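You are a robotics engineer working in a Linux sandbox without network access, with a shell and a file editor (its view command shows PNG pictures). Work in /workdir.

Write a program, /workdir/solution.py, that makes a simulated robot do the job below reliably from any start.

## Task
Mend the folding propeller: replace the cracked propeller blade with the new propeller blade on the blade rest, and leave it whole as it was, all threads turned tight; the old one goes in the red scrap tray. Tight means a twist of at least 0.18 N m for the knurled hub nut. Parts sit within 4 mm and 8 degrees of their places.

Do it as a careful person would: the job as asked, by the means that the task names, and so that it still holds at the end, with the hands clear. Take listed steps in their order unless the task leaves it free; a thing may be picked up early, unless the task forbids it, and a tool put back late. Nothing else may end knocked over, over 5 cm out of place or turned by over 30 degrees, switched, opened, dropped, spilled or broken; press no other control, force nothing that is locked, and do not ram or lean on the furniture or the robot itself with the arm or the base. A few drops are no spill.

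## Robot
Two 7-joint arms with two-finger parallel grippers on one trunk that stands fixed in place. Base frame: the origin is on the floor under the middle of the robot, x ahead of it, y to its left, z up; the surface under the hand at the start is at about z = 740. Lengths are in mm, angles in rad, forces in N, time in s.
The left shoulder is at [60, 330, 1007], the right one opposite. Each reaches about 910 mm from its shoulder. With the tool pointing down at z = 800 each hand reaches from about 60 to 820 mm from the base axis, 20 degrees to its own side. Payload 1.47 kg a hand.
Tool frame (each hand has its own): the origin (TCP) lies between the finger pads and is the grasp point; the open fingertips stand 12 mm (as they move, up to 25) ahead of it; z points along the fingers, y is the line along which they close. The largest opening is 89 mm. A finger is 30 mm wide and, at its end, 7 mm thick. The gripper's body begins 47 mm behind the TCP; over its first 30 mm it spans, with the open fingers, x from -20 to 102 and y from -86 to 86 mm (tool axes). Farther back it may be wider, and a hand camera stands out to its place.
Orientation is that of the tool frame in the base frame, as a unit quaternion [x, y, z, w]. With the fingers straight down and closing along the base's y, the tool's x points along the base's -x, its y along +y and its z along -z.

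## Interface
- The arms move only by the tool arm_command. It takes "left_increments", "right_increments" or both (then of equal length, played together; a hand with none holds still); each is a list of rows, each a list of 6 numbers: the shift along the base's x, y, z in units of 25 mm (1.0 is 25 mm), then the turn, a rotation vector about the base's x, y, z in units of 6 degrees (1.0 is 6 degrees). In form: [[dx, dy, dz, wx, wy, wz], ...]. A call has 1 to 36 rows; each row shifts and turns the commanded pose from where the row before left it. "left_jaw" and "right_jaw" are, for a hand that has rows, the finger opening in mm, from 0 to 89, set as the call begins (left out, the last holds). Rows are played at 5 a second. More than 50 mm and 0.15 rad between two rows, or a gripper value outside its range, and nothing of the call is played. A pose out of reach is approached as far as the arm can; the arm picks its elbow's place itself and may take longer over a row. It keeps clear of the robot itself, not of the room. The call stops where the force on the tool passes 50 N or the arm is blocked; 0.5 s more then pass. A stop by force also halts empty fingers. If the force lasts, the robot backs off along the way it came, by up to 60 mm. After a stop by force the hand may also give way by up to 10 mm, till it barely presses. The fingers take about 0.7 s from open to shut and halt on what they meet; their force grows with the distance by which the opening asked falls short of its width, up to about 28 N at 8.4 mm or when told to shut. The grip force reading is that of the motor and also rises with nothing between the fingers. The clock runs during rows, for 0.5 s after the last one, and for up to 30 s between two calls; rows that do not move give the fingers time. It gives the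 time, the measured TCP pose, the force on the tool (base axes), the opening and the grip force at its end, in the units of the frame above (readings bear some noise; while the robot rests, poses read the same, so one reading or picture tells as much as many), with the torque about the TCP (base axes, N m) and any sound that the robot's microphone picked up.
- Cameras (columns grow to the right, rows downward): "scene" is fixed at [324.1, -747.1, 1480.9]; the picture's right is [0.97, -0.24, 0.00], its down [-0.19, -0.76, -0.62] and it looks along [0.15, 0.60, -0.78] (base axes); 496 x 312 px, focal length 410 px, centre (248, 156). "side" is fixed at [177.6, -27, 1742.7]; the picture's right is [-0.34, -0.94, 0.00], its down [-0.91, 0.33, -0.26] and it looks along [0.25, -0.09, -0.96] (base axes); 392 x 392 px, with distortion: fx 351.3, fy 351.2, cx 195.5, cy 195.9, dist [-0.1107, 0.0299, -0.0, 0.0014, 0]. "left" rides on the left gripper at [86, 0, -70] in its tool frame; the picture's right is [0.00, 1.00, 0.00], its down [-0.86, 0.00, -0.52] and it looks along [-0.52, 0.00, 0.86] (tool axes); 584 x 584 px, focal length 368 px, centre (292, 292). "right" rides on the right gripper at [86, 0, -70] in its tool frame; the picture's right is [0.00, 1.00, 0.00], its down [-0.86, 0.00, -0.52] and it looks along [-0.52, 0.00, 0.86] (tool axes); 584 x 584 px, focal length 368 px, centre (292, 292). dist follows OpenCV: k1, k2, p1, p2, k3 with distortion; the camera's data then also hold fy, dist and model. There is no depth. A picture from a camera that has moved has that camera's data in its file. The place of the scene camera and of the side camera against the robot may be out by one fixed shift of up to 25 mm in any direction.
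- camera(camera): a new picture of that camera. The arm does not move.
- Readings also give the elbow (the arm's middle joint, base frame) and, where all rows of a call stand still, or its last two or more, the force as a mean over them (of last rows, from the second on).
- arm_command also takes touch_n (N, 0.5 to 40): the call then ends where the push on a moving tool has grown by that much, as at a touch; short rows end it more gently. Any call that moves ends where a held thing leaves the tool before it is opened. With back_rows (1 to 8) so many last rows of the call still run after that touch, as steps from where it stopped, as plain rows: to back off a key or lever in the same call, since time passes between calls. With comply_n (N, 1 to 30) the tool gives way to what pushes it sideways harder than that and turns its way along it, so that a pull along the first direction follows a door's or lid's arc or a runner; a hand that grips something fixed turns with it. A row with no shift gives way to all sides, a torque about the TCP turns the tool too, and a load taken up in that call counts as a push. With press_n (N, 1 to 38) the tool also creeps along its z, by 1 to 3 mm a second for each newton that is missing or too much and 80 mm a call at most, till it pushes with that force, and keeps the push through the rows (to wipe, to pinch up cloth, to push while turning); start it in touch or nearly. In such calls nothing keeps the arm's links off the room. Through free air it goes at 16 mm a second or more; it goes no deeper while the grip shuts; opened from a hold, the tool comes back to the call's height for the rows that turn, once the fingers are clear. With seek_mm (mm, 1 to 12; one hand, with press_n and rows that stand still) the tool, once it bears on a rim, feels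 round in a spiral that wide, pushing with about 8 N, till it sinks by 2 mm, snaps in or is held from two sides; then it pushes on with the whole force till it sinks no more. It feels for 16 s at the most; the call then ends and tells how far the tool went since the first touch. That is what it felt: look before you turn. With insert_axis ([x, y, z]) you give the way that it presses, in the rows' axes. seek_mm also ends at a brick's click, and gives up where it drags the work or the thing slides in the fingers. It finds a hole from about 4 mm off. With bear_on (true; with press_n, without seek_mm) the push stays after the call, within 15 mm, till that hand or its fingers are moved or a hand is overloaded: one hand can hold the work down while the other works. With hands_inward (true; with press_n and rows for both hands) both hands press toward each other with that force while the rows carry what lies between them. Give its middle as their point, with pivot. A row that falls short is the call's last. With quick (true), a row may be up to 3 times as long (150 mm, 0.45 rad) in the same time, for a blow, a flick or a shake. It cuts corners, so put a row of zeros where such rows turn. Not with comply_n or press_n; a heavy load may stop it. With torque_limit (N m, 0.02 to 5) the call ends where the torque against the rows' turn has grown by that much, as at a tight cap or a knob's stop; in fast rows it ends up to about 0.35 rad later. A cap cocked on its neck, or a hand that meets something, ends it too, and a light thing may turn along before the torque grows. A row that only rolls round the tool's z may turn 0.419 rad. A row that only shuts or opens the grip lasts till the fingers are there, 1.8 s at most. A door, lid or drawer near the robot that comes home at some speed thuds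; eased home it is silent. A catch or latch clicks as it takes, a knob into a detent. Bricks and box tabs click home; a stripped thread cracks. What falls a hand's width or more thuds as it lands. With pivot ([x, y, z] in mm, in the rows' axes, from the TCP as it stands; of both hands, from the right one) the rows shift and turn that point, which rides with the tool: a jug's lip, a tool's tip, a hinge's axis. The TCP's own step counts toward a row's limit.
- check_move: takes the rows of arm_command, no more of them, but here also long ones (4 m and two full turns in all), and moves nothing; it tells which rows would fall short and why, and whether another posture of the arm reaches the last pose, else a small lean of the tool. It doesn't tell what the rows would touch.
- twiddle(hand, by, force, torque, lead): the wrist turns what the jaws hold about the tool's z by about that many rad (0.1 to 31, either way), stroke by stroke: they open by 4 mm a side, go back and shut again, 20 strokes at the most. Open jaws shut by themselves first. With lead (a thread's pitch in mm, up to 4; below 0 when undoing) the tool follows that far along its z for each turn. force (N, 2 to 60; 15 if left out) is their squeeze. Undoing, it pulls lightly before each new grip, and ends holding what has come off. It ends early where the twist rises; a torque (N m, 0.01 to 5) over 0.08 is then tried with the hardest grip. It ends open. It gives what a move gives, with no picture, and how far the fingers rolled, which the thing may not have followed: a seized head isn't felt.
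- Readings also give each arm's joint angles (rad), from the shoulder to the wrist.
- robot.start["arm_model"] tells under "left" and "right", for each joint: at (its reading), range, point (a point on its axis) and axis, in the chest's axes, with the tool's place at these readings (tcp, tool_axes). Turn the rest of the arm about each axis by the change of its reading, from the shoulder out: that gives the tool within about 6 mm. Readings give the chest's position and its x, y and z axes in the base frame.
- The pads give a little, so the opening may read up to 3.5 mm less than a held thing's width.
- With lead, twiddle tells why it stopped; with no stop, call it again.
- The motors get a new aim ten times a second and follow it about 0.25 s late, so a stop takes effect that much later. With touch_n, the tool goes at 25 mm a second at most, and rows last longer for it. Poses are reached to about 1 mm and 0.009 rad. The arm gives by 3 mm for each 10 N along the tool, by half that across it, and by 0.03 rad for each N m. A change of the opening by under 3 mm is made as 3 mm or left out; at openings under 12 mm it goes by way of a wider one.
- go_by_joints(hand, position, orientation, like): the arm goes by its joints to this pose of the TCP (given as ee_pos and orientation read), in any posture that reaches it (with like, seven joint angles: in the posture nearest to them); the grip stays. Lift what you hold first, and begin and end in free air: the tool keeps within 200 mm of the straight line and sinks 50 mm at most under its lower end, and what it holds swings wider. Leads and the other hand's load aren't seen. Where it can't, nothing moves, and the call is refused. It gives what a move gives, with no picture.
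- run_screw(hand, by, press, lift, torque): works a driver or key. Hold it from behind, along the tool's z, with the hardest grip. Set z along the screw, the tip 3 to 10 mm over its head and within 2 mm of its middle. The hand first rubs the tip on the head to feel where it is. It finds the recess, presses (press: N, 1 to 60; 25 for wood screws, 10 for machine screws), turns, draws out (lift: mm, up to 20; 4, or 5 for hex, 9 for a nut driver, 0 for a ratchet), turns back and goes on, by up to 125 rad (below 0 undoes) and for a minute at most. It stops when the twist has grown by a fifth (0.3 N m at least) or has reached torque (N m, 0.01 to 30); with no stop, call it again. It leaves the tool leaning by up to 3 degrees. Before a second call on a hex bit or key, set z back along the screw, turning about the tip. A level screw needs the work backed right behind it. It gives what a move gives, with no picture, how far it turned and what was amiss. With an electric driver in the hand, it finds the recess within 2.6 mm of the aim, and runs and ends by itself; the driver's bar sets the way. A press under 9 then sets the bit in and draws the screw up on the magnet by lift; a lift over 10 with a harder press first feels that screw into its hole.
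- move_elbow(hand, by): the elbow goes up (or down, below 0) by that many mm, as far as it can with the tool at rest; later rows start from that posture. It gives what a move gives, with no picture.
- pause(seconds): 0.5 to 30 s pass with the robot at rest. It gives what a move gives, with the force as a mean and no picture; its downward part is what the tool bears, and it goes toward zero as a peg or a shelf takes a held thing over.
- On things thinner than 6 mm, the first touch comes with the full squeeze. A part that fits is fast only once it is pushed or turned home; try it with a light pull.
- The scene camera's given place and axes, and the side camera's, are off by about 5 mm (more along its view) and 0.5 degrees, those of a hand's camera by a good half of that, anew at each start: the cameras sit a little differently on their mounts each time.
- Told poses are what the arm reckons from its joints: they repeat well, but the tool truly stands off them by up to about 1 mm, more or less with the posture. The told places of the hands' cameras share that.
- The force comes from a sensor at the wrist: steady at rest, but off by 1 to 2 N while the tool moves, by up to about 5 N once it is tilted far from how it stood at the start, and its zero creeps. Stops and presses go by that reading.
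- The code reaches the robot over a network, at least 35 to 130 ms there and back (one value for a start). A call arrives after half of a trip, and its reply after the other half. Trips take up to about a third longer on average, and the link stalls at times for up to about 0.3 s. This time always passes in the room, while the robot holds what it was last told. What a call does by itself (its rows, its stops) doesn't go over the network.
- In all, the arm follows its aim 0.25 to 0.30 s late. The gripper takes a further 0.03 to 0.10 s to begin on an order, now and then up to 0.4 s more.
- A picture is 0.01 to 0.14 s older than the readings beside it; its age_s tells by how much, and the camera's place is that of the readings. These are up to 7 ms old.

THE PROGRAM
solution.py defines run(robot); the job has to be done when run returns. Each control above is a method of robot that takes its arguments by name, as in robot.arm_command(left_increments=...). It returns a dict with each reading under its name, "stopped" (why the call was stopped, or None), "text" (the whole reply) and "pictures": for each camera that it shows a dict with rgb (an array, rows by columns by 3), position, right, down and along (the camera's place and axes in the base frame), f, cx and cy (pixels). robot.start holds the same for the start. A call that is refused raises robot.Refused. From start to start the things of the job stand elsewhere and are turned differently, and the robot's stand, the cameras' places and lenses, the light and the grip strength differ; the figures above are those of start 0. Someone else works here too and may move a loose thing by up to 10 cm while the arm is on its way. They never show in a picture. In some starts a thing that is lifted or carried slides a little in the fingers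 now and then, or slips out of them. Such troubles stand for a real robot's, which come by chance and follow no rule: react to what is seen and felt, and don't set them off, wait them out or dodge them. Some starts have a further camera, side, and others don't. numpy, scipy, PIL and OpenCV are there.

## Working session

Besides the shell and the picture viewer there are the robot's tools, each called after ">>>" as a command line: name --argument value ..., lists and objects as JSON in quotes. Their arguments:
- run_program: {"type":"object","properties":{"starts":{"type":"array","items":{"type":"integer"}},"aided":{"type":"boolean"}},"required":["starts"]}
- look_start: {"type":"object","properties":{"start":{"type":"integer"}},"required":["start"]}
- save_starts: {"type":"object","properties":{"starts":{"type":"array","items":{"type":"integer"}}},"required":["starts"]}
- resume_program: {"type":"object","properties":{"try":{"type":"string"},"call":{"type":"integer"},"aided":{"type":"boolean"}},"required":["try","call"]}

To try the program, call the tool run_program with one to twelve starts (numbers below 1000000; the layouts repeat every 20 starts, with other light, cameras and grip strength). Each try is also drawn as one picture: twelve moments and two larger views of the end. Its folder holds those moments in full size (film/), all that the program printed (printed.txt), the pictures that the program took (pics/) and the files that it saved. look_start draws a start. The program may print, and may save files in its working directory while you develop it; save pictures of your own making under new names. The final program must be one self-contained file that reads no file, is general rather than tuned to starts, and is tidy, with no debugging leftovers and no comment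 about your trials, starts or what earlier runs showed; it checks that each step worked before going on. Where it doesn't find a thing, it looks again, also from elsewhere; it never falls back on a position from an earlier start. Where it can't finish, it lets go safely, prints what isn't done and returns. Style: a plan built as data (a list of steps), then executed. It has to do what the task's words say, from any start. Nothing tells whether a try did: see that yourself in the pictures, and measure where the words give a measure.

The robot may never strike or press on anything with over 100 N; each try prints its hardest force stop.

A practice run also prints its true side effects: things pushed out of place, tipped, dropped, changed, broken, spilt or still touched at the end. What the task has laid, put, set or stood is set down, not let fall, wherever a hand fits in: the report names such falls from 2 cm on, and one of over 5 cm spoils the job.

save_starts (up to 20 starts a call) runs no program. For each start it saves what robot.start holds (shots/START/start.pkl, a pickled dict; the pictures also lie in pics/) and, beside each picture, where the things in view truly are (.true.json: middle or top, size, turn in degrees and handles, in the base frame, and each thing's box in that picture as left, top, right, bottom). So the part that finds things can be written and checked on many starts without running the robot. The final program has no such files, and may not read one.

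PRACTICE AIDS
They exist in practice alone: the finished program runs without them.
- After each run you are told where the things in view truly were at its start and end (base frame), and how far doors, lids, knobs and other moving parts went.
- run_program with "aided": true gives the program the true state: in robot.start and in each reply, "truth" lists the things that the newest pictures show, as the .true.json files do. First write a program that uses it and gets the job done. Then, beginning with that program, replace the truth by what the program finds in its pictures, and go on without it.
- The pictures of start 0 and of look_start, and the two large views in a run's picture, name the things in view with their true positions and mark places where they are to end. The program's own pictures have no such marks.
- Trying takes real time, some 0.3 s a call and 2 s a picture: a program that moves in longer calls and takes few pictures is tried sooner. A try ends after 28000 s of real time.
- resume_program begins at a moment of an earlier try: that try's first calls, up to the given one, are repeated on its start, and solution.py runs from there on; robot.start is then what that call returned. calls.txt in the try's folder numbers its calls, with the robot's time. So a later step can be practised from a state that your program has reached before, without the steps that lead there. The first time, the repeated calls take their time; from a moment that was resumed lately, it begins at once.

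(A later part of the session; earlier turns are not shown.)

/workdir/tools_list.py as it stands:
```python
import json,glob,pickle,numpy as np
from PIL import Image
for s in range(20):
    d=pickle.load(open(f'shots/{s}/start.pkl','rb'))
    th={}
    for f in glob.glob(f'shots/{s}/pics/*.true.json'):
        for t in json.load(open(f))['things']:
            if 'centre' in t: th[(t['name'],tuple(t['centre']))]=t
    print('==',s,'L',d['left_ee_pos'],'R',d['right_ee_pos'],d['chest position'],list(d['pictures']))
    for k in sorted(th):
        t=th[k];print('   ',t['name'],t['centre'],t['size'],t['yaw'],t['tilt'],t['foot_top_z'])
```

```bash
cd /workdir; sed -i "s/t=th\[k\];print.*/t=th[k];print('   ',{a:b for a,b in t.items() if a not in ('box',)} if 'size' not in t else (t['name'],t['centre'],t['size'],t['yaw'],t['tilt'],t['foot_top_z']))/" tools_list.py; python3 tools_list.py | grep -v -e "spinner cap" -e "blade clamp"
```

```text
== 0 L [384.7, 71.1, 1055.0] R [397.9, -236.5, 1095.4] [-0.1, 0.1, 1007.1] ['scene', 'right', 'left', 'side']
    ('blade rest', [375.0, -398.0, 751.0], [220.0, 60.0, 23.0], -88.0, 0, [740.0, 763.0])
    ('cracked propeller blade', [470.0, -224.0, 804.0], [181.0, 31.0, 12.0], -82.0, 0, [798.0, 810.0])
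    ('motor stand', [456.0, -118.0, 795.0], [160.0, 110.0, 110.0], -82.0, 0, [740.0, 850.0])
    ('propeller blade', [375.0, -393.0, 753.0], [181.0, 31.0, 12.0], -88.0, 3, [744.0, 761.0])
    ('propeller blade', [441.0, -12.0, 804.0], [181.0, 31.0, 12.0], 98.0, 0, [798.0, 810.0])
    ('red scrap tray', [395.0, 152.0, 755.0], [240.0, 100.0, 30.0], -78.0, 0, [740.0, 770.0])
== 1 L [460.0, 50.3, 997.0] R [416.0, -334.9, 1016.7] [0.1, 0.2, 1007.0] ['scene', 'right', 'left', 'side']
    ('blade rest', [369.0, -362.0, 751.0], [220.0, 60.0, 23.0], -103.0, 0, [740.0, 763.0])
    ('cracked propeller blade', [576.0, -275.0, 804.0], [181.0, 31.0, 12.0], -70.0, 0, [798.0, 810.0])
    ('leaflet', [756.0, -106.0, 873.0], [420.0, 193.0, 265.0], -91.0, 0, [740.0, 1005.0])
    ('motor stand', [540.0, -175.0, 795.0], [160.0, 110.0, 110.0], -70.0, 0, [740.0, 850.0])
    ('propeller blade', [334.0, -400.0, 751.0], [181.0, 31.0, 12.0], -89.0, 3, [740.0, 762.0])
    ('propeller blade', [504.0, -75.0, 804.0], [181.0, 31.0, 12.0], 110.0, 0, [798.0, 810.0])
    ('red scrap tray', [316.0, 225.0, 755.0], [240.0, 100.0, 30.0], -85.0, 0, [740.0, 770.0])
== 2 L [443.3, 133.4, 996.8] R [424.7, -185.8, 1023.9] [-0.0, 0.0, 1006.9] ['scene', 'right', 'left', 'side']
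    ('blade rest', [328.0, -274.0, 751.0], [220.0, 60.0, 23.0], -99.0, 0, [740.0, 763.0])
    ('cracked propeller blade', [314.0, -154.0, 804.0], [181.0, 31.0, 12.0], -106.0, 0, [798.0, 810.0])
    ('leaflet', [761.0, -41.0, 873.0], [420.0, 193.0, 265.0], -95.0, 0, [740.0, 1005.0])
    ('motor stand', [343.0, -52.0, 795.0], [160.0, 110.0, 110.0], -106.0, 0, [740.0, 850.0])
    ('propeller blade', [330.0, -268.0, 753.0], [181.0, 31.0, 12.0], -99.0, 3, [744.0, 761.0])
    ('propeller blade', [372.0, 51.0, 804.0], [181.0, 31.0, 12.0], 74.0, 0, [798.0, 810.0])
    ('red scrap tray', [347.0, 217.0, 755.0], [240.0, 100.0, 30.0], -80.0, 0, [740.0, 770.0])
== 3 L [539.9, 31.2, 1050.0] R [473.3, -442.3, 1024.4] [0.2, -0.1, 1007.0] ['scene', 'right', 'left', 'side']
    ('blade rest', [403.0, -482.0, 751.0], [220.0, 60.0, 23.0], -116.0, 0, [740.0, 763.0])
    {'name': 'chequered cloth', 'centre': [838.0, 119.0, 768.0], 'corners': [[703.0, 105.0, 771.0], [901.0, -4.0, 749.0], [991.0, 113.0, 756.0], [791.0, 224.0, 760.0]], 'top_z': 825.0, 'own_corners': [[725.0, 177.0, 747.0], [740.0, 99.0, 743.0], [901.0, -4.0, 749.0], [991.0, 113.0, 756.0]], 'lies_open': 0.2}
    ('cracked propeller blade', [419.0, -337.0, 804.0], [181.0, 31.0, 12.0], -87.0, 0, [798.0, 810.0])
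    ('leaflet', [787.0, -344.0, 873.0], [420.0, 193.0, 265.0], -95.0, 0, [740.0, 1005.0])
    ('motor stand', [414.0, -230.0, 795.0], [160.0, 110.0, 110.0], -87.0, 0, [740.0, 850.0])
    ('propeller blade', [406.0, -477.0, 753.0], [181.0, 31.0, 12.0], -116.0, 3, [744.0, 761.0])
    ('propeller blade', [409.0, -124.0, 804.0], [181.0, 31.0, 12.0], 93.0, 0, [798.0, 810.0])
    ('red scrap tray', [362.0, 43.0, 755.0], [240.0, 100.0, 30.0], -87.0, 0, [740.0, 770.0])
== 4 L [461.8, -19.5, 1065.7] R [401.2, -510.6, 1056.7] [-0.0, -0.2, 1007.0] ['scene', 'right', 'left', 'side']
    ('blade rest', [293.0, -428.0, 751.0], [220.0, 60.0, 23.0], -61.0, 0, [740.0, 763.0])
    {'name': 'chequered cloth', 'centre': [738.0, 169.0, 768.0], 'corners': [[603.0, 154.0, 771.0], [801.0, 45.0, 749.0], [891.0, 163.0, 756.0], [691.0, 273.0, 760.0]], 'top_z': 825.0, 'own_corners': [[625.0, 227.0, 747.0], [640.0, 149.0, 743.0], [801.0, 45.0, 749.0], [891.0, 163.0, 756.0]], 'lies_open': 0.2}
    ('cracked propeller blade', [315.0, -310.0, 804.0], [181.0, 31.0, 12.0], -100.0, 0, [798.0, 810.0])
    ('leaflet', [700.0, -228.0, 873.0], [420.0, 193.0, 265.0], -110.0, 0, [740.0, 1005.0])
    ('motor stand', [334.0, -205.0, 795.0], [160.0, 110.0, 110.0], -100.0, 0, [740.0, 850.0])
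    {'name': 'orange t-shirt', 'centre': [704.0, -659.0, 786.0], 'corners': [[617.0, -745.0, 807.0], [799.0, -761.0, 755.0], [784.0, -564.0, 745.0], [658.0, -541.0, 750.0]], 'top_z': 881.0, 'own_corners': [[802.0, -702.0, 742.0], [770.0, -683.0, 741.0], [800.0, -619.0, 770.0], [800.0, -633.0, 744.0]], 'lies_open': 0.12, 'neck': [645.0, -637.0, 819.0]}
    ('propeller blade', [291.0, -423.0, 753.0], [181.0, 31.0, 12.0], -61.0, 3, [744.0, 761.0])
    ('propeller blade', [353.0, -101.0, 804.0], [181.0, 31.0, 12.0], 80.0, 0, [798.0, 810.0])
    ('red scrap tray', [286.0, 43.0, 755.0], [240.0, 100.0, 30.0], -97.0, 0, [740.0, 770.0])
== 5 L [456.0, 81.3, 1039.9] R [464.5, -320.4, 1047.6] [-0.1, -0.1, 1007.2] ['scene', 'right', 'left', 'side']
    ('blade rest', [274.0, -362.0, 751.0], [220.0, 60.0, 23.0], -106.0, 0, [740.0, 763.0])
    {'name': 'chequered cloth', 'centre': [738.0, 269.0, 768.0], 'corners': [[603.0, 255.0, 771.0], [801.0, 146.0, 749.0], [891.0, 263.0, 756.0], [691.0, 374.0, 760.0]], 'top_z': 825.0, 'own_corners': [[625.0, 327.0, 747.0], [640.0, 249.0, 743.0], [801.0, 146.0, 749.0], [891.0, 263.0, 756.0]], 'lies_open': 0.2}
    ('cracked propeller blade', [507.0, -287.0, 804.0], [181.0, 31.0, 12.0], -89.0, 0, [798.0, 810.0])
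    ('leaflet', [739.0, -90.0, 873.0], [420.0, 193.0, 265.0], -88.0, 0, [740.0, 1005.0])
    ('motor stand', [506.0, -180.0, 795.0], [160.0, 110.0, 110.0], -89.0, 0, [740.0, 850.0])
    {'name': 'orange t-shirt', 'centre': [704.0, -558.0, 786.0], 'corners': [[617.0, -644.0, 807.0], [799.0, -660.0, 755.0], [784.0, -463.0, 745.0], [658.0, -441.0, 750.0]], 'top_z': 881.0, 'own_corners': [[802.0, -601.0, 742.0], [770.0, -583.0, 741.0], [801.0, -519.0, 770.0], [800.0, -533.0, 744.0]], 'lies_open': 0.12, 'neck': [645.0, -537.0, 819.0]}
    ('propeller blade', [276.0, -357.0, 753.0], [181.0, 31.0, 12.0], -106.0, 3, [744.0, 761.0])
    ('propeller blade', [504.0, -74.0, 804.0], [181.0, 31.0, 12.0], 91.0, 0, [798.0, 810.0])
    ('red scrap tray', [273.0, 174.0, 755.0], [240.0, 100.0, 30.0], -97.0, 0, [740.0, 770.0])
== 6 L [389.4, 42.0, 1099.1] R [442.5, -358.9, 1036.3] [0.1, 0.2, 1007.1] ['scene', 'right', 'left', 'side']
    ('blade rest', [400.0, -463.0, 751.0], [220.0, 60.0, 23.0], -115.0, 0, [740.0, 763.0])
    ('cracked propeller blade', [573.0, -278.0, 804.0], [181.0, 31.0, 12.0], -103.0, 0, [798.0, 810.0])
    ('leaflet', [817.0, -291.0, 873.0], [420.0, 193.0, 265.0], -96.0, 0, [740.0, 1005.0])
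    ('motor stand', [598.0, -174.0, 795.0], [160.0, 110.0, 110.0], -103.0, 0, [740.0, 850.0])
    ('propeller blade', [348.0, -337.0, 744.0], [181.0, 31.0, 12.0], -120.0, 6, [733.0, 755.0])
    ('propeller blade', [622.0, -70.0, 804.0], [181.0, 31.0, 12.0], 77.0, 0, [798.0, 810.0])
    ('red scrap tray', [388.0, 74.0, 755.0], [240.0, 100.0, 30.0], -90.0, 0, [740.0, 770.0])
== 7 L [453.4, 93.4, 1009.2] R [406.0, -346.8, 1026.4] [0.1, 0.1, 1007.0] ['scene', 'right', 'left', 'side']
    ('blade rest', [406.0, -386.0, 751.0], [220.0, 60.0, 23.0], -92.0, 0, [740.0, 763.0])
    ('cracked propeller blade', [359.0, -236.0, 804.0], [181.0, 31.0, 12.0], -103.0, 0, [798.0, 810.0])
    ('motor stand', [384.0, -132.0, 795.0], [160.0, 110.0, 110.0], -103.0, 0, [740.0, 850.0])
    ('propeller blade', [407.0, -381.0, 753.0], [181.0, 31.0, 12.0], -92.0, 3, [744.0, 761.0])
    ('propeller blade', [408.0, -29.0, 804.0], [181.0, 31.0, 12.0], 77.0, 0, [798.0, 810.0])
    ('red scrap tray', [392.0, 135.0, 755.0], [240.0, 100.0, 30.0], -70.0, 0, [740.0, 770.0])
== 8 L [511.4, -10.1, 1032.9] R [365.9, -540.5, 1102.6] [0.1, -0.3, 1006.9] ['scene', 'right', 'left', 'side']
    ('blade rest', [288.0, -500.0, 751.0], [220.0, 60.0, 23.0], -90.0, 0, [740.0, 763.0])
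    {'name': 'chequered cloth', 'centre': [738.0, 119.0, 768.0], 'corners': [[603.0, 105.0, 771.0], [801.0, -4.0, 749.0], [891.0, 113.0, 756.0], [691.0, 224.0, 760.0]], 'top_z': 825.0, 'own_corners': [[625.0, 177.0, 747.0], [640.0, 99.0, 743.0], [801.0, -4.0, 749.0], [891.0, 113.0, 756.0]], 'lies_open': 0.2}
    ('cracked propeller blade', [509.0, -424.0, 804.0], [181.0, 31.0, 12.0], -44.0, 0, [798.0, 810.0])
    ('leaflet', [746.0, -313.0, 873.0], [420.0, 193.0, 265.0], -96.0, 0, [740.0, 1005.0])
    ('motor stand', [432.0, -351.0, 795.0], [160.0, 110.0, 110.0], -44.0, 0, [740.0, 850.0])
    ('propeller blade', [288.0, -494.0, 753.0], [181.0, 31.0, 12.0], -90.0, 3, [744.0, 761.0])
    ('propeller blade', [355.0, -277.0, 804.0], [181.0, 31.0, 12.0], 136.0, 0, [798.0, 810.0])
    ('red scrap tray', [297.0, 36.0, 755.0], [240.0, 100.0, 30.0], -84.0, 0, [740.0, 770.0])
== 9 L [462.9, 12.3, 999.9] R [443.7, -407.9, 1092.1] [0.0, -0.1, 1006.9] ['scene', 'right', 'left', 'side']
    ('blade rest', [333.0, -271.0, 751.0], [220.0, 60.0, 23.0], -95.0, 0, [740.0, 763.0])
    ('cracked propeller blade', [482.0, -327.0, 804.0], [181.0, 31.0, 12.0], -91.0, 0, [798.0, 810.0])
    ('leaflet', [717.0, -40.0, 873.0], [420.0, 193.0, 265.0], -91.0, 0, [740.0, 1005.0])
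    ('motor stand', [484.0, -221.0, 795.0], [160.0, 110.0, 110.0], -91.0, 0, [740.0, 850.0])
    {'name': 'orange t-shirt', 'centre': [754.0, -509.0, 786.0], 'corners': [[667.0, -595.0, 807.0], [849.0, -611.0, 755.0], [834.0, -414.0, 745.0], [708.0, -391.0, 750.0]], 'top_z': 881.0, 'own_corners': [[852.0, -552.0, 742.0], [820.0, -533.0, 741.0], [850.0, -469.0, 770.0], [850.0, -483.0, 744.0]], 'lies_open': 0.12, 'neck': [695.0, -487.0, 819.0]}
    ('propeller blade', [346.0, -145.0, 749.0], [181.0, 31.0, 12.0], 116.0, 20, [734.0, 763.0])
    ('propeller blade', [486.0, -114.0, 804.0], [181.0, 31.0, 12.0], 89.0, 0, [798.0, 810.0])
    ('red scrap tray', [321.0, 256.0, 755.0], [240.0, 100.0, 30.0], -79.0, 0, [740.0, 770.0])
== 10 L [450.9, 106.4, 1049.7] R [409.5, -279.0, 1026.4] [0.0, -0.1, 1006.9] ['scene', 'right', 'left', 'side']
    ('blade rest', [283.0, -316.0, 751.0], [220.0, 60.0, 23.0], -119.0, 0, [740.0, 763.0])
    ('cracked propeller blade', [436.0, -247.0, 804.0], [181.0, 31.0, 12.0], -105.0, 0, [798.0, 810.0])
    ('leaflet', [739.0, -127.0, 873.0], [420.0, 193.0, 265.0], -105.0, 0, [740.0, 1005.0])
    ('motor stand', [463.0, -144.0, 795.0], [160.0, 110.0, 110.0], -105.0, 0, [740.0, 850.0])
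    {'name': 'orange t-shirt', 'centre': [704.0, -508.0, 786.0], 'corners': [[617.0, -594.0, 807.0], [799.0, -610.0, 755.0], [784.0, -413.0, 745.0], [658.0, -391.0, 750.0]], 'top_z': 881.0, 'own_corners': [[802.0, -551.0, 742.0], [770.0, -533.0, 741.0], [800.0, -469.0, 770.0], [800.0, -483.0, 744.0]], 'lies_open': 0.12, 'neck': [645.0, -487.0, 819.0]}
    ('propeller blade', [286.0, -312.0, 753.0], [181.0, 31.0, 12.0], -118.0, 3, [744.0, 761.0])
    ('propeller blade', [490.0, -41.0, 804.0], [181.0, 31.0, 12.0], 75.0, 0, [798.0, 810.0])
    ('red scrap tray', [289.0, 285.0, 755.0], [240.0, 100.0, 30.0], -99.0, 0, [740.0, 770.0])
== 11 L [410.0, 214.5, 1065.1] R [417.7, -198.0, 1054.3] [0.0, 0.0, 1007.0] ['scene', 'right', 'left', 'side']
    ('blade rest', [311.0, -324.0, 751.0], [220.0, 60.0, 23.0], -95.0, 0, [740.0, 763.0])
    ('cracked propeller blade', [534.0, -121.0, 804.0], [181.0, 31.0, 12.0], -38.0, 0, [798.0, 810.0])
    ('motor stand', [450.0, -56.0, 795.0], [160.0, 110.0, 110.0], -38.0, 0, [740.0, 850.0])
    ('propeller blade', [311.0, -319.0, 753.0], [181.0, 31.0, 12.0], -94.0, 3, [744.0, 761.0])
    ('propeller blade', [366.0, 9.0, 804.0], [181.0, 31.0, 12.0], 142.0, 0, [798.0, 810.0])
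    ('red scrap tray', [338.0, 233.0, 755.0], [240.0, 100.0, 30.0], -101.0, 0, [740.0, 770.0])
== 12 L [462.8, -11.5, 1019.9] R [428.0, -477.9, 1019.3] [-0.1, 0.2, 1007.0] ['scene', 'right', 'left', 'side']
    ('blade rest', [370.0, -373.0, 751.0], [220.0, 60.0, 23.0], -98.0, 0, [740.0, 763.0])
    ('cracked propeller blade', [525.0, -367.0, 804.0], [181.0, 31.0, 12.0], -81.0, 0, [798.0, 810.0])
    ('leaflet', [752.0, -235.0, 873.0], [420.0, 193.0, 265.0], -90.0, 0, [740.0, 1005.0])
    ('motor stand', [510.0, -262.0, 795.0], [160.0, 110.0, 110.0], -81.0, 0, [740.0, 850.0])
    {'name': 'orange t-shirt', 'centre': [754.0, -608.0, 786.0], 'corners': [[667.0, -694.0, 807.0], [849.0, -710.0, 755.0], [834.0, -513.0, 745.0], [708.0, -491.0, 750.0]], 'top_z': 881.0, 'own_corners': [[852.0, -651.0, 742.0], [820.0, -633.0, 741.0], [851.0, -569.0, 770.0], [850.0, -583.0, 744.0]], 'lies_open': 0.12, 'neck': [695.0, -587.0, 819.0]}
    ('propeller blade', [371.0, -368.0, 753.0], [181.0, 31.0, 12.0], -97.0, 3, [744.0, 761.0])
    ('propeller blade', [494.0, -157.0, 804.0], [181.0, 31.0, 12.0], 99.0, 0, [798.0, 810.0])
    ('red scrap tray', [332.0, 150.0, 755.0], [240.0, 100.0, 30.0], -101.0, 0, [740.0, 770.0])
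== 13 L [413.4, 208.9, 1054.9] R [416.3, -201.4, 1076.6] [-0.1, 0.1, 1007.1] ['scene', 'right', 'left', 'side']
    ('blade rest', [268.0, -425.0, 751.0], [220.0, 60.0, 23.0], -95.0, 0, [740.0, 763.0])
    {'name': 'chequered cloth', 'centre': [738.0, 169.0, 768.0], 'corners': [[603.0, 155.0, 771.0], [801.0, 46.0, 749.0], [891.0, 163.0, 756.0], [691.0, 274.0, 760.0]], 'top_z': 825.0, 'own_corners': [[625.0, 227.0, 747.0], [640.0, 149.0, 743.0], [801.0, 46.0, 749.0], [891.0, 163.0, 756.0]], 'lies_open': 0.2}
    ('cracked propeller blade', [422.0, -127.0, 804.0], [181.0, 31.0, 12.0], -92.0, 0, [798.0, 810.0])
    ('leaflet', [739.0, -193.0, 873.0], [420.0, 193.0, 265.0], -85.0, 0, [740.0, 1005.0])
    ('motor stand', [425.0, -21.0, 795.0], [160.0, 110.0, 110.0], -92.0, 0, [740.0, 850.0])
    ('propeller blade', [244.0, -334.0, 750.0], [181.0, 31.0, 12.0], -121.0, 18, [738.0, 761.0])
    ('propeller blade', [428.0, 86.0, 804.0], [181.0, 31.0, 12.0], 88.0, 0, [798.0, 810.0])
    ('red scrap tray', [284.0, 134.0, 755.0], [240.0, 100.0, 30.0], -87.0, 0, [740.0, 770.0])
    ('top plate', [532.0, 495.0, 764.0], [66.0, 138.0, 13.0], -90.0, 0, [758.0, 771.0])
== 14 L [409.3, 216.5, 1083.7] R [446.7, -121.3, 1021.3] [-0.1, 0.1, 1006.9] ['scene', 'right', 'left', 'side']
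    ('blade rest', [456.0, -327.0, 751.0], [220.0, 60.0, 23.0], -70.0, 0, [740.0, 763.0])
    ('cracked propeller blade', [498.0, -102.0, 804.0], [181.0, 31.0, 12.0], -72.0, 0, [798.0, 810.0])
    ('motor stand', [464.0, -1.0, 795.0], [160.0, 110.0, 110.0], -72.0, 0, [740.0, 850.0])
    ('propeller blade', [431.0, 100.0, 804.0], [181.0, 31.0, 12.0], 108.0, 0, [798.0, 810.0])
    ('propeller blade', [455.0, -322.0, 753.0], [181.0, 31.0, 12.0], -70.0, 3, [744.0, 761.0])
    ('red scrap tray', [440.0, 228.0, 755.0], [240.0, 100.0, 30.0], -90.0, 0, [740.0, 770.0])
== 15 L [435.9, 154.9, 1068.6] R [403.8, -225.3, 1082.5] [0.1, 0.1, 1007.0] ['scene', 'right', 'left', 'side']
    ('blade rest', [278.0, -333.0, 751.0], [220.0, 60.0, 23.0], -75.0, 0, [740.0, 763.0])
    {'name': 'chequered cloth', 'centre': [738.0, 269.0, 768.0], 'corners': [[603.0, 255.0, 771.0], [801.0, 146.0, 749.0], [891.0, 263.0, 756.0], [691.0, 374.0, 760.0]], 'top_z': 825.0, 'own_corners': [[625.0, 327.0, 747.0], [640.0, 249.0, 743.0], [801.0, 146.0, 749.0], [891.0, 263.0, 756.0]], 'lies_open': 0.2}
    ('cracked propeller blade', [519.0, -213.0, 804.0], [181.0, 31.0, 12.0], -84.0, 0, [798.0, 810.0])
    ('leaflet', [734.0, -148.0, 873.0], [420.0, 193.0, 265.0], -77.0, 0, [740.0, 1005.0])
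    ('motor stand', [507.0, -107.0, 795.0], [160.0, 110.0, 110.0], -83.0, 0, [740.0, 850.0])
    ('propeller blade', [277.0, -327.0, 753.0], [181.0, 31.0, 12.0], -74.0, 3, [744.0, 761.0])
    ('propeller blade', [494.0, -1.0, 804.0], [181.0, 31.0, 12.0], 96.0, 0, [798.0, 810.0])
    ('red scrap tray', [284.0, 202.0, 755.0], [240.0, 100.0, 30.0], -74.0, 0, [740.0, 770.0])
== 16 L [403.0, 227.8, 1083.1] R [425.9, -182.5, 1023.3] [-0.2, 0.0, 1007.0] ['scene', 'right', 'left', 'side']
    ('blade rest', [308.0, -338.0, 751.0], [220.0, 60.0, 23.0], -56.0, 0, [740.0, 763.0])
    ('cracked propeller blade', [309.0, -138.0, 804.0], [181.0, 31.0, 12.0], -86.0, 0, [798.0, 810.0])
    ('leaflet', [691.0, -152.0, 873.0], [420.0, 193.0, 265.0], -95.0, 0, [740.0, 1005.0])
    ('motor stand', [301.0, -32.0, 795.0], [160.0, 110.0, 110.0], -86.0, 0, [740.0, 850.0])
    ('propeller blade', [293.0, 74.0, 804.0], [181.0, 31.0, 12.0], 94.0, 0, [798.0, 810.0])
    ('propeller blade', [306.0, -333.0, 753.0], [181.0, 31.0, 12.0], -55.0, 3, [744.0, 761.0])
    ('red scrap tray', [272.0, 200.0, 755.0], [240.0, 100.0, 30.0], -87.0, 0, [740.0, 770.0])
== 17 L [411.4, 212.4, 1081.1] R [515.9, -82.3, 1002.0] [0.0, 0.0, 1007.1] ['scene', 'right', 'left', 'side']
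    ('blade rest', [299.0, -377.0, 751.0], [220.0, 60.0, 23.0], -63.0, 0, [740.0, 763.0])
    ('cracked propeller blade', [495.0, -53.0, 804.0], [181.0, 31.0, 12.0], -90.0, 0, [798.0, 810.0])
    ('leaflet', [741.0, -102.0, 873.0], [420.0, 193.0, 265.0], -79.0, 0, [740.0, 1005.0])
    ('motor stand', [495.0, 53.0, 795.0], [160.0, 110.0, 110.0], -90.0, 0, [740.0, 850.0])
    ('propeller blade', [297.0, -372.0, 753.0], [181.0, 31.0, 12.0], -63.0, 3, [744.0, 761.0])
    ('propeller blade', [495.0, 160.0, 804.0], [181.0, 31.0, 12.0], 90.0, 0, [798.0, 810.0])
    ('red scrap tray', [265.0, 173.0, 755.0], [240.0, 100.0, 30.0], -86.0, 0, [740.0, 770.0])
== 18 L [462.7, 3.5, 1087.9] R [353.0, -436.4, 1103.2] [-0.0, -0.1, 1006.9] ['scene', 'right', 'left', 'side']
    ('blade rest', [259.0, -323.0, 751.0], [220.0, 60.0, 23.0], -96.0, 0, [740.0, 763.0])
    ('cracked propeller blade', [375.0, -344.0, 804.0], [181.0, 31.0, 12.0], -127.0, 0, [798.0, 810.0])
    ('leaflet', [724.0, -108.0, 873.0], [420.0, 193.0, 265.0], -93.0, 0, [740.0, 1005.0])
    ('motor stand', [440.0, -259.0, 795.0], [160.0, 110.0, 110.0], -127.0, 0, [740.0, 850.0])
    ('propeller blade', [260.0, -317.0, 753.0], [181.0, 31.0, 12.0], -96.0, 3, [744.0, 761.0])
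    ('propeller blade', [504.0, -174.0, 804.0], [181.0, 31.0, 12.0], 53.0, 0, [798.0, 810.0])
    ('red scrap tray', [284.0, 216.0, 755.0], [240.0, 100.0, 30.0], -96.0, 0, [740.0, 770.0])
== 19 L [381.7, 85.6, 1083.3] R [406.4, -221.4, 1071.5] [-0.0, 0.1, 1007.0] ['scene', 'right', 'left', 'side']
    ('blade rest', [471.0, -419.0, 751.0], [220.0, 60.0, 23.0], -73.0, 0, [740.0, 763.0])
    ('cracked propeller blade', [551.0, -244.0, 804.0], [181.0, 31.0, 12.0], -84.0, 0, [798.0, 810.0])
    ('motor stand', [541.0, -138.0, 795.0], [160.0, 110.0, 110.0], -84.0, 0, [740.0, 850.0])
    ('propeller blade', [470.0, -413.0, 753.0], [181.0, 31.0, 12.0], -73.0, 3, [744.0, 761.0])
    ('propeller blade', [530.0, -32.0, 804.0], [181.0, 31.0, 12.0], 96.0, 0, [798.0, 810.0])
    ('red scrap tray', [436.0, 139.0, 755.0], [240.0, 100.0, 30.0], -100.0, 0, [740.0, 770.0])
```

View /tmp/m_scene.png

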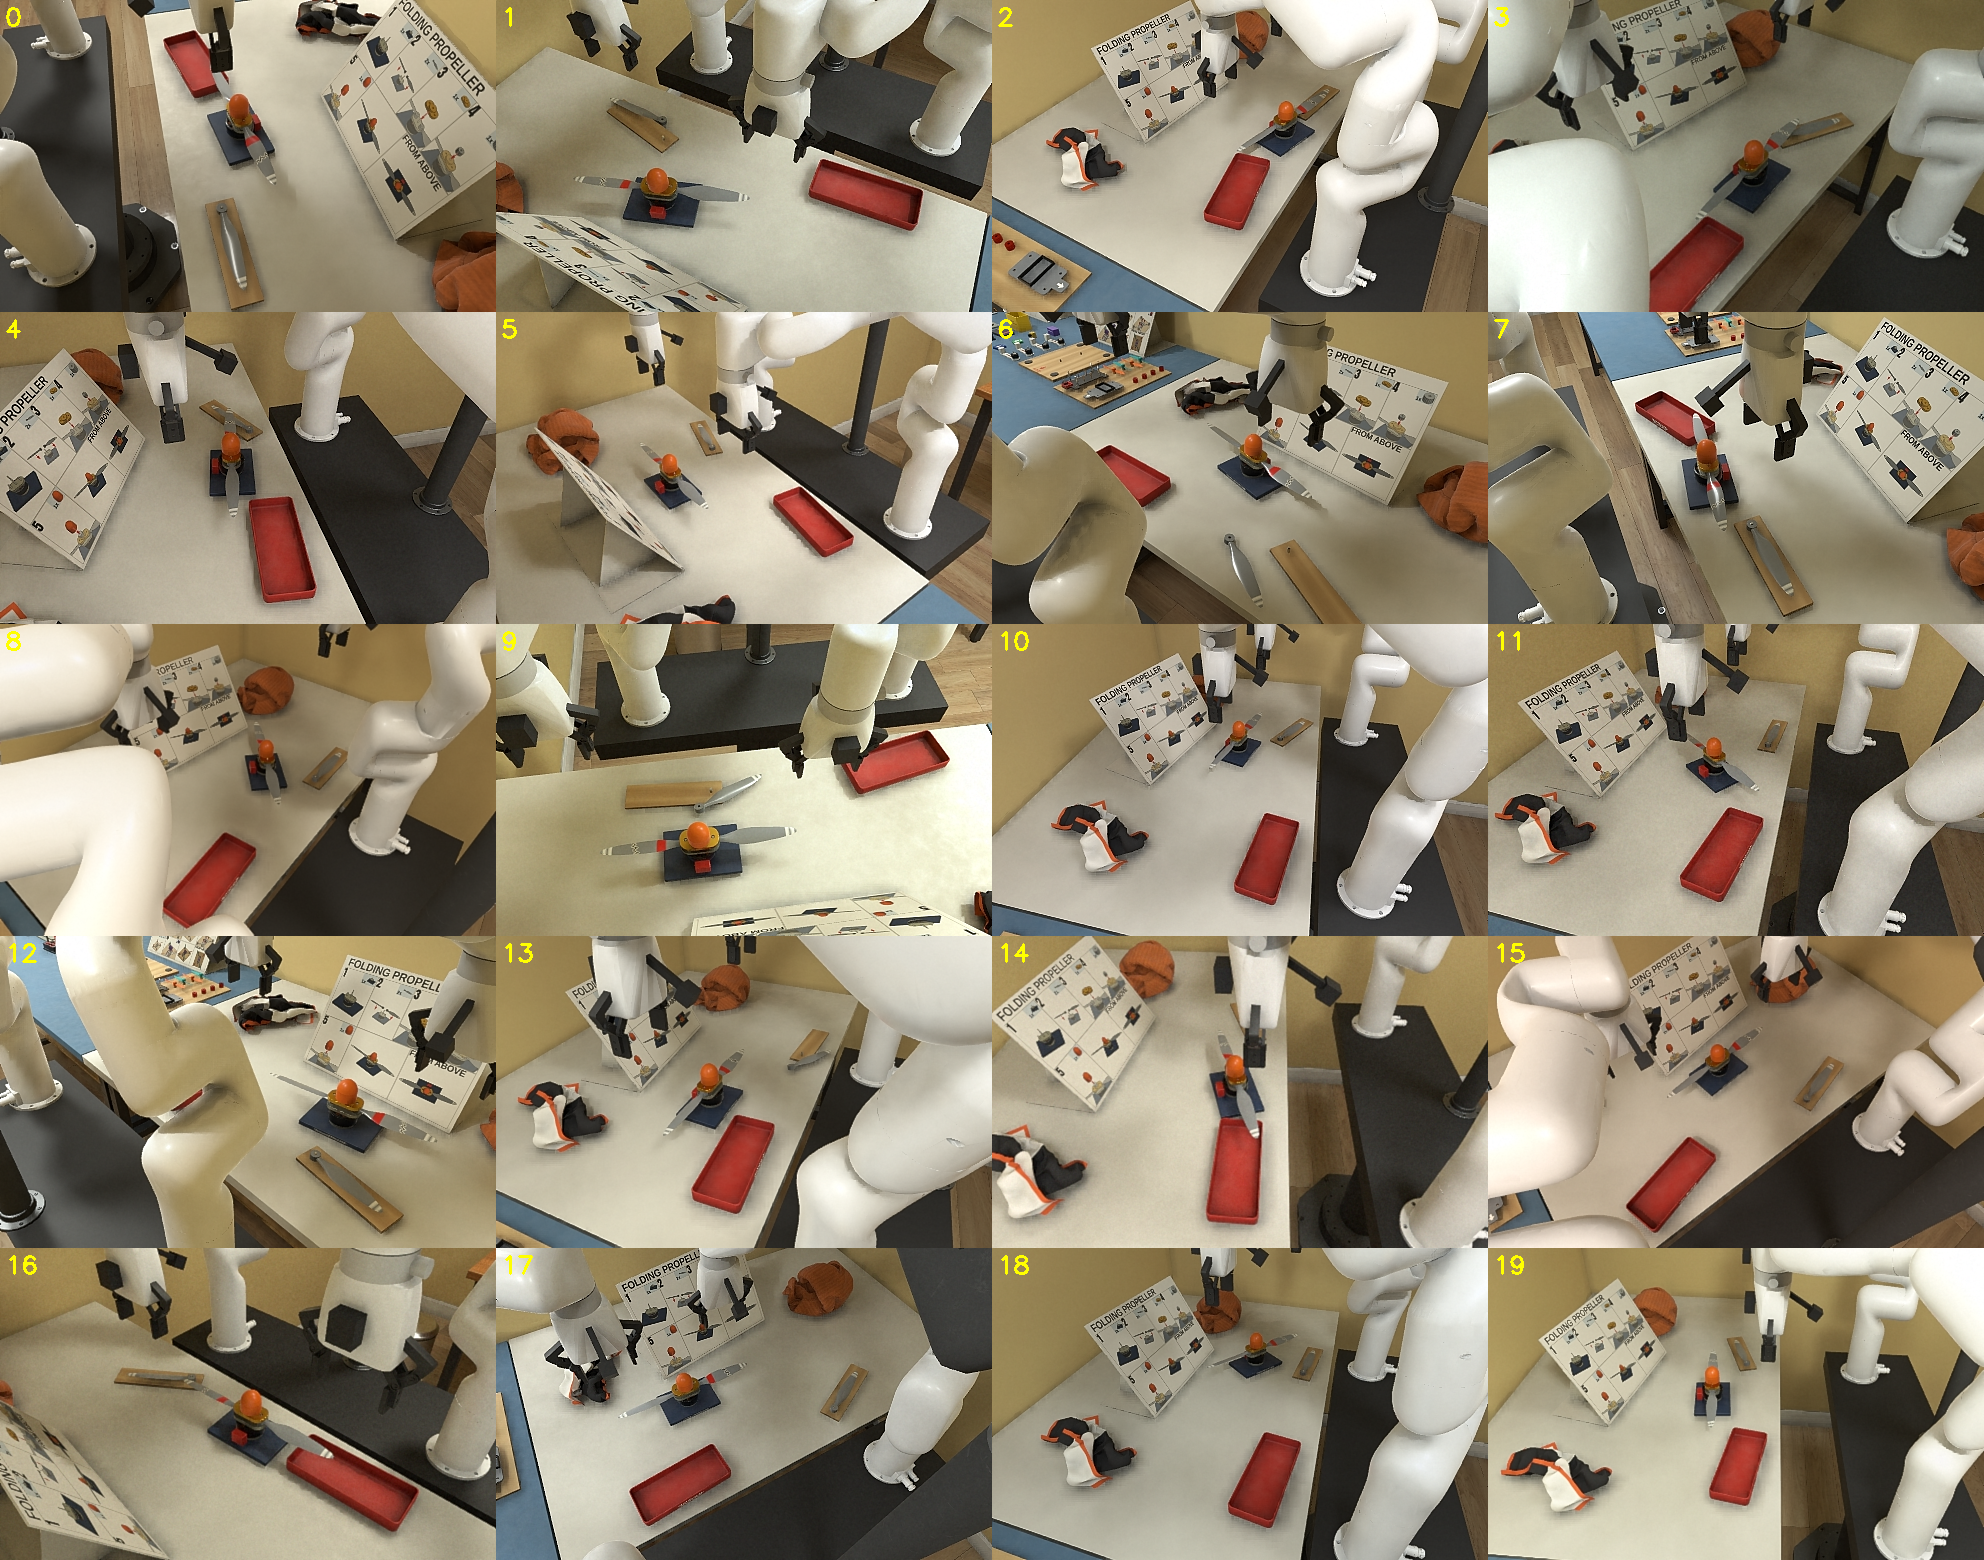

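View /tmp/m_right.png

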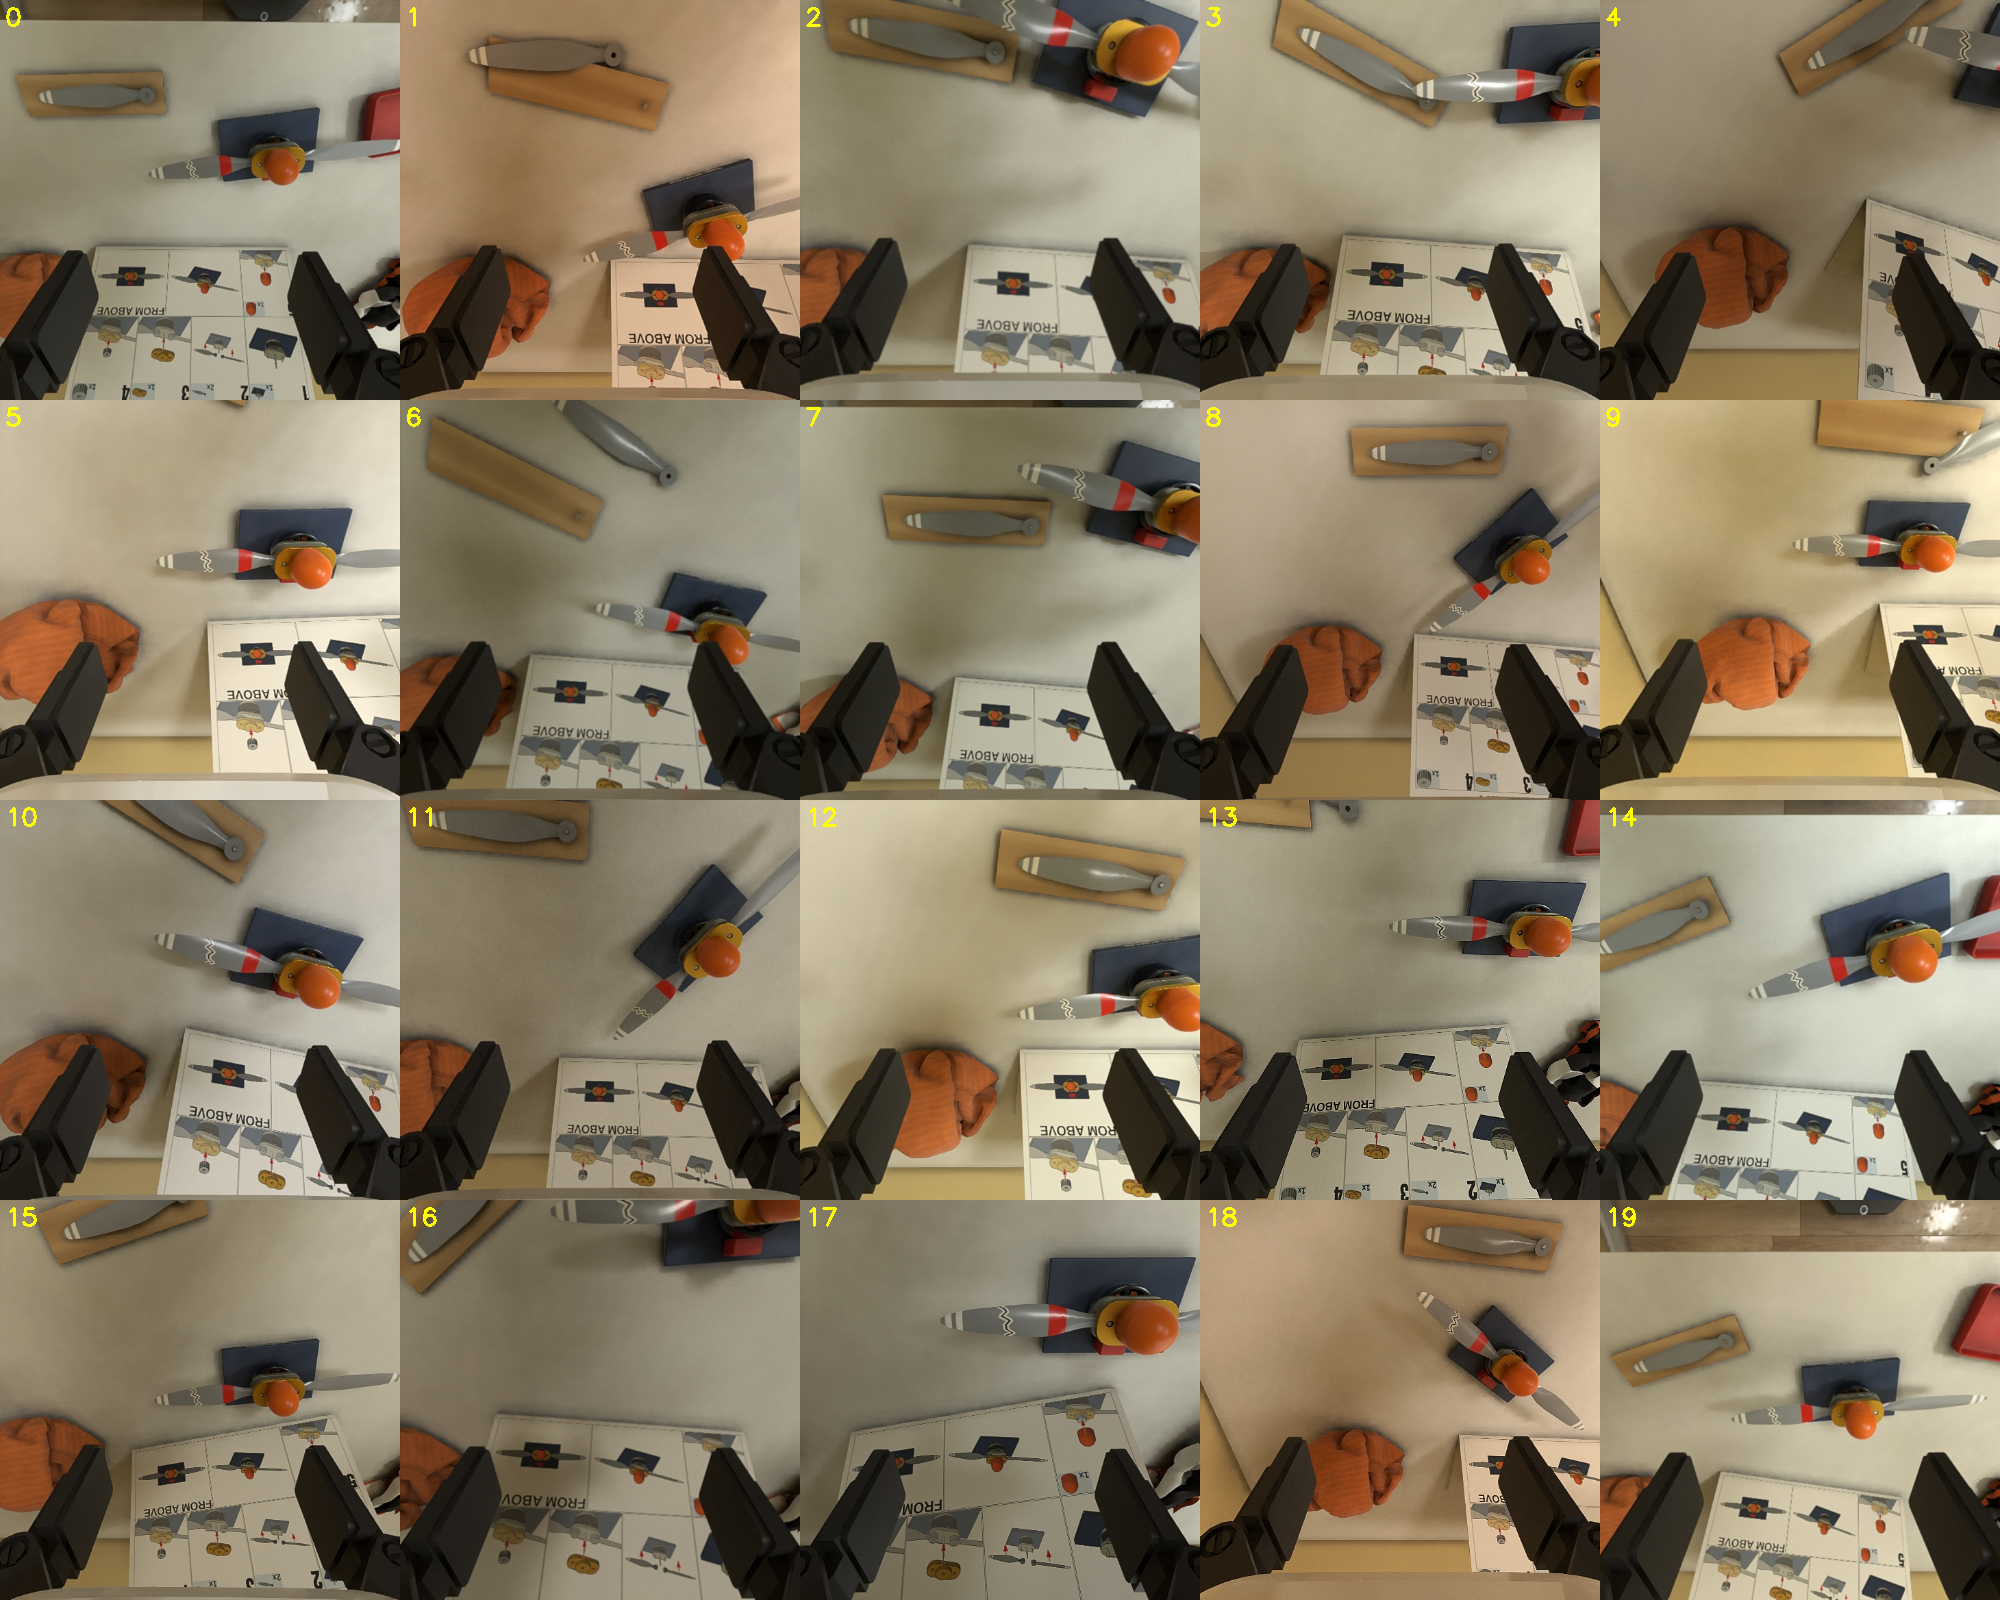

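```bash
mkdir -p /workdir/dev; cd /workdir/dev; cat > base.py <<'E'
import numpy as np, cv2, pickle
from scipy.spatial.transform import Rotation as Rot

def down(yaw_deg=0.0, pitch_deg=0.0):
    """tool pointing down; yaw about base z; pitch about the (yawed) base y"""
    return Rot.from_euler('z', yaw_deg, degrees=True) * Rot.from_euler('y', pitch_deg, degrees=True) * Rot.from_quat([0, 1, 0, 0])

class Bot:
    def __init__(s, robot):
        s.r = robot; s.last = robot.start; s.n = 0; s.truth = robot.start.get('truth')
    def note(s, r, tag=''):
        s.last = {**s.last, **r}
        if r.get('truth'): s.truth = r['truth']
        return r
    def pos(s, h): return np.array(s.last[h + '_ee_pos'], float)
    def rot(s, h): return Rot.from_quat(s.last[h + '_orientation'])
    def show(s, h, tag=''):
        r = s.last
        e = (s.rot(h) * Rot.from_quat([0, 1, 0, 0]).inv()).as_euler('ZYX', degrees=True)
        print(f"{tag:14s} t={r['t']:.1f} p={r[h+'_ee_pos']} ypr={np.round(e,1)} F={r[h+'_contact_force']} T={r[h+'_torque']} w={r[h+'_width']} g={r[h+'_gripper_force']} stop={r['stopped']}")
        known = ('t:', 'left_', 'right_', 'chest')
        extra = [l for l in r['text'].split('\n') if l and not l.startswith(known)]
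        if extra: print('      ', ' | '.join(extra)[:600])
    def rows(s, h, p, R=None, step=35, rstep=0.12, n=None):
        d = np.asarray(p, float) - s.pos(h)
        w = np.zeros(3) if R is None else (R * s.rot(h).inv()).as_rotvec()
        n = n or max(1, int(np.ceil(max(np.linalg.norm(d) / step, np.linalg.norm(w) / rstep))))
        return [list(d / n / 25) + list(w / n / np.radians(6))] * n
    def cmd(s, h, rows, jaw=None, tag='', **kw):
        if jaw is not None: kw[h + '_jaw'] = jaw
        for i in range(0, len(rows), 36):
            r = s.note(s.r.arm_command(**{h + '_increments': [[float(v) for v in x] for x in rows[i:i + 36]]}, **kw))
            if r['stopped']: break
        s.show(h, tag)
        return r
    def go(s, h, p, R=None, jaw=None, step=35, rstep=0.12, tag='go', settle=1, **kw):
        return s.cmd(h, s.rows(h, p, R, step, rstep) + [[0] * 6] * settle, jaw, tag, **kw)
    def by(s, h, d, step=35, jaw=None, tag='by', settle=0, **kw):
        d = np.asarray(d, float); n = max(1, int(np.ceil(np.linalg.norm(d) / step)))
        return s.cmd(h, [list(d / n / 25) + [0, 0, 0]] * n + [[0] * 6] * settle, jaw, tag, **kw)
    def jaw(s, h, w, n=4):
        return s.cmd(h, [[0] * 6] * n, w, 'jaw')
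    def pic(s, cam, name):
        r = s.note(s.r.camera(camera=cam)); p = dict(r['pictures'][cam])
        p['truth'] = r.get('truth')
        for h in ('left', 'right'):
            p[h + '_pos'] = s.pos(h); p[h + '_quat'] = s.rot(h).as_quat(); p[h + '_width'] = s.last[h + '_width']
        pickle.dump(p, open(f'v_{name}.pkl', 'wb')); cv2.imwrite(f'v_{name}.png', p['rgb'][..., ::-1])
        return p
    def look(s, h, target, dist, yaw, pitch, name):
        R = down(yaw, pitch)
        cam = np.asarray(target, float) - dist * R.apply([-0.52, 0, 0.856])
        s.go(h, cam - R.apply([86, 0, -70]), R, tag='look')
        return s.pic(h, name)
    def thing(s, name, truth=None):
        t = truth or s.truth
        if isinstance(t, dict): t = t.get('things', t)
        return [x for x in t if x['name'] == name and 'centre' in x]
E
cat > e1.py <<'E'
def run(robot):
    b = Bot(robot)
    print(robot.start.get('truth'))
    b.go('left', [350, 300, 1050])
    b.look('right', [740, -130, 873], 330, 0, -25, 'leaf0')
    b.look('right', [760, -30, 900], 210, 0, -25, 'leaf1')
    b.look('right', [760, -230, 900], 210, 0, -25, 'leaf2')
    b.go('right', [400, -150, 1000], down(0))
    hub = [456, -118, 815]
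    b.look('right', hub, 230, 8, 0, 'hub0')
    b.look('right', hub, 230, 8, 30, 'hub1')
    b.look('right', hub, 210, 8, -30, 'hub2')
    b.go('right', [400, -250, 980], down(0))
    b.look('right', [375, -393, 753], 200, 0, 0, 'new0')
    b.look('right', [375, -393, 753], 200, 0, -30, 'new1')
    b.look('right', [375, -393, 753], 200, 0, 30, 'new2')
E
cat > mk.sh <<'E'
#!/bin/bash
cd /workdir/dev; cat base.py $1 > ../solution.py
E
chmod +x mk.sh; ./mk.sh e1.py
```

```text
(no output)
```

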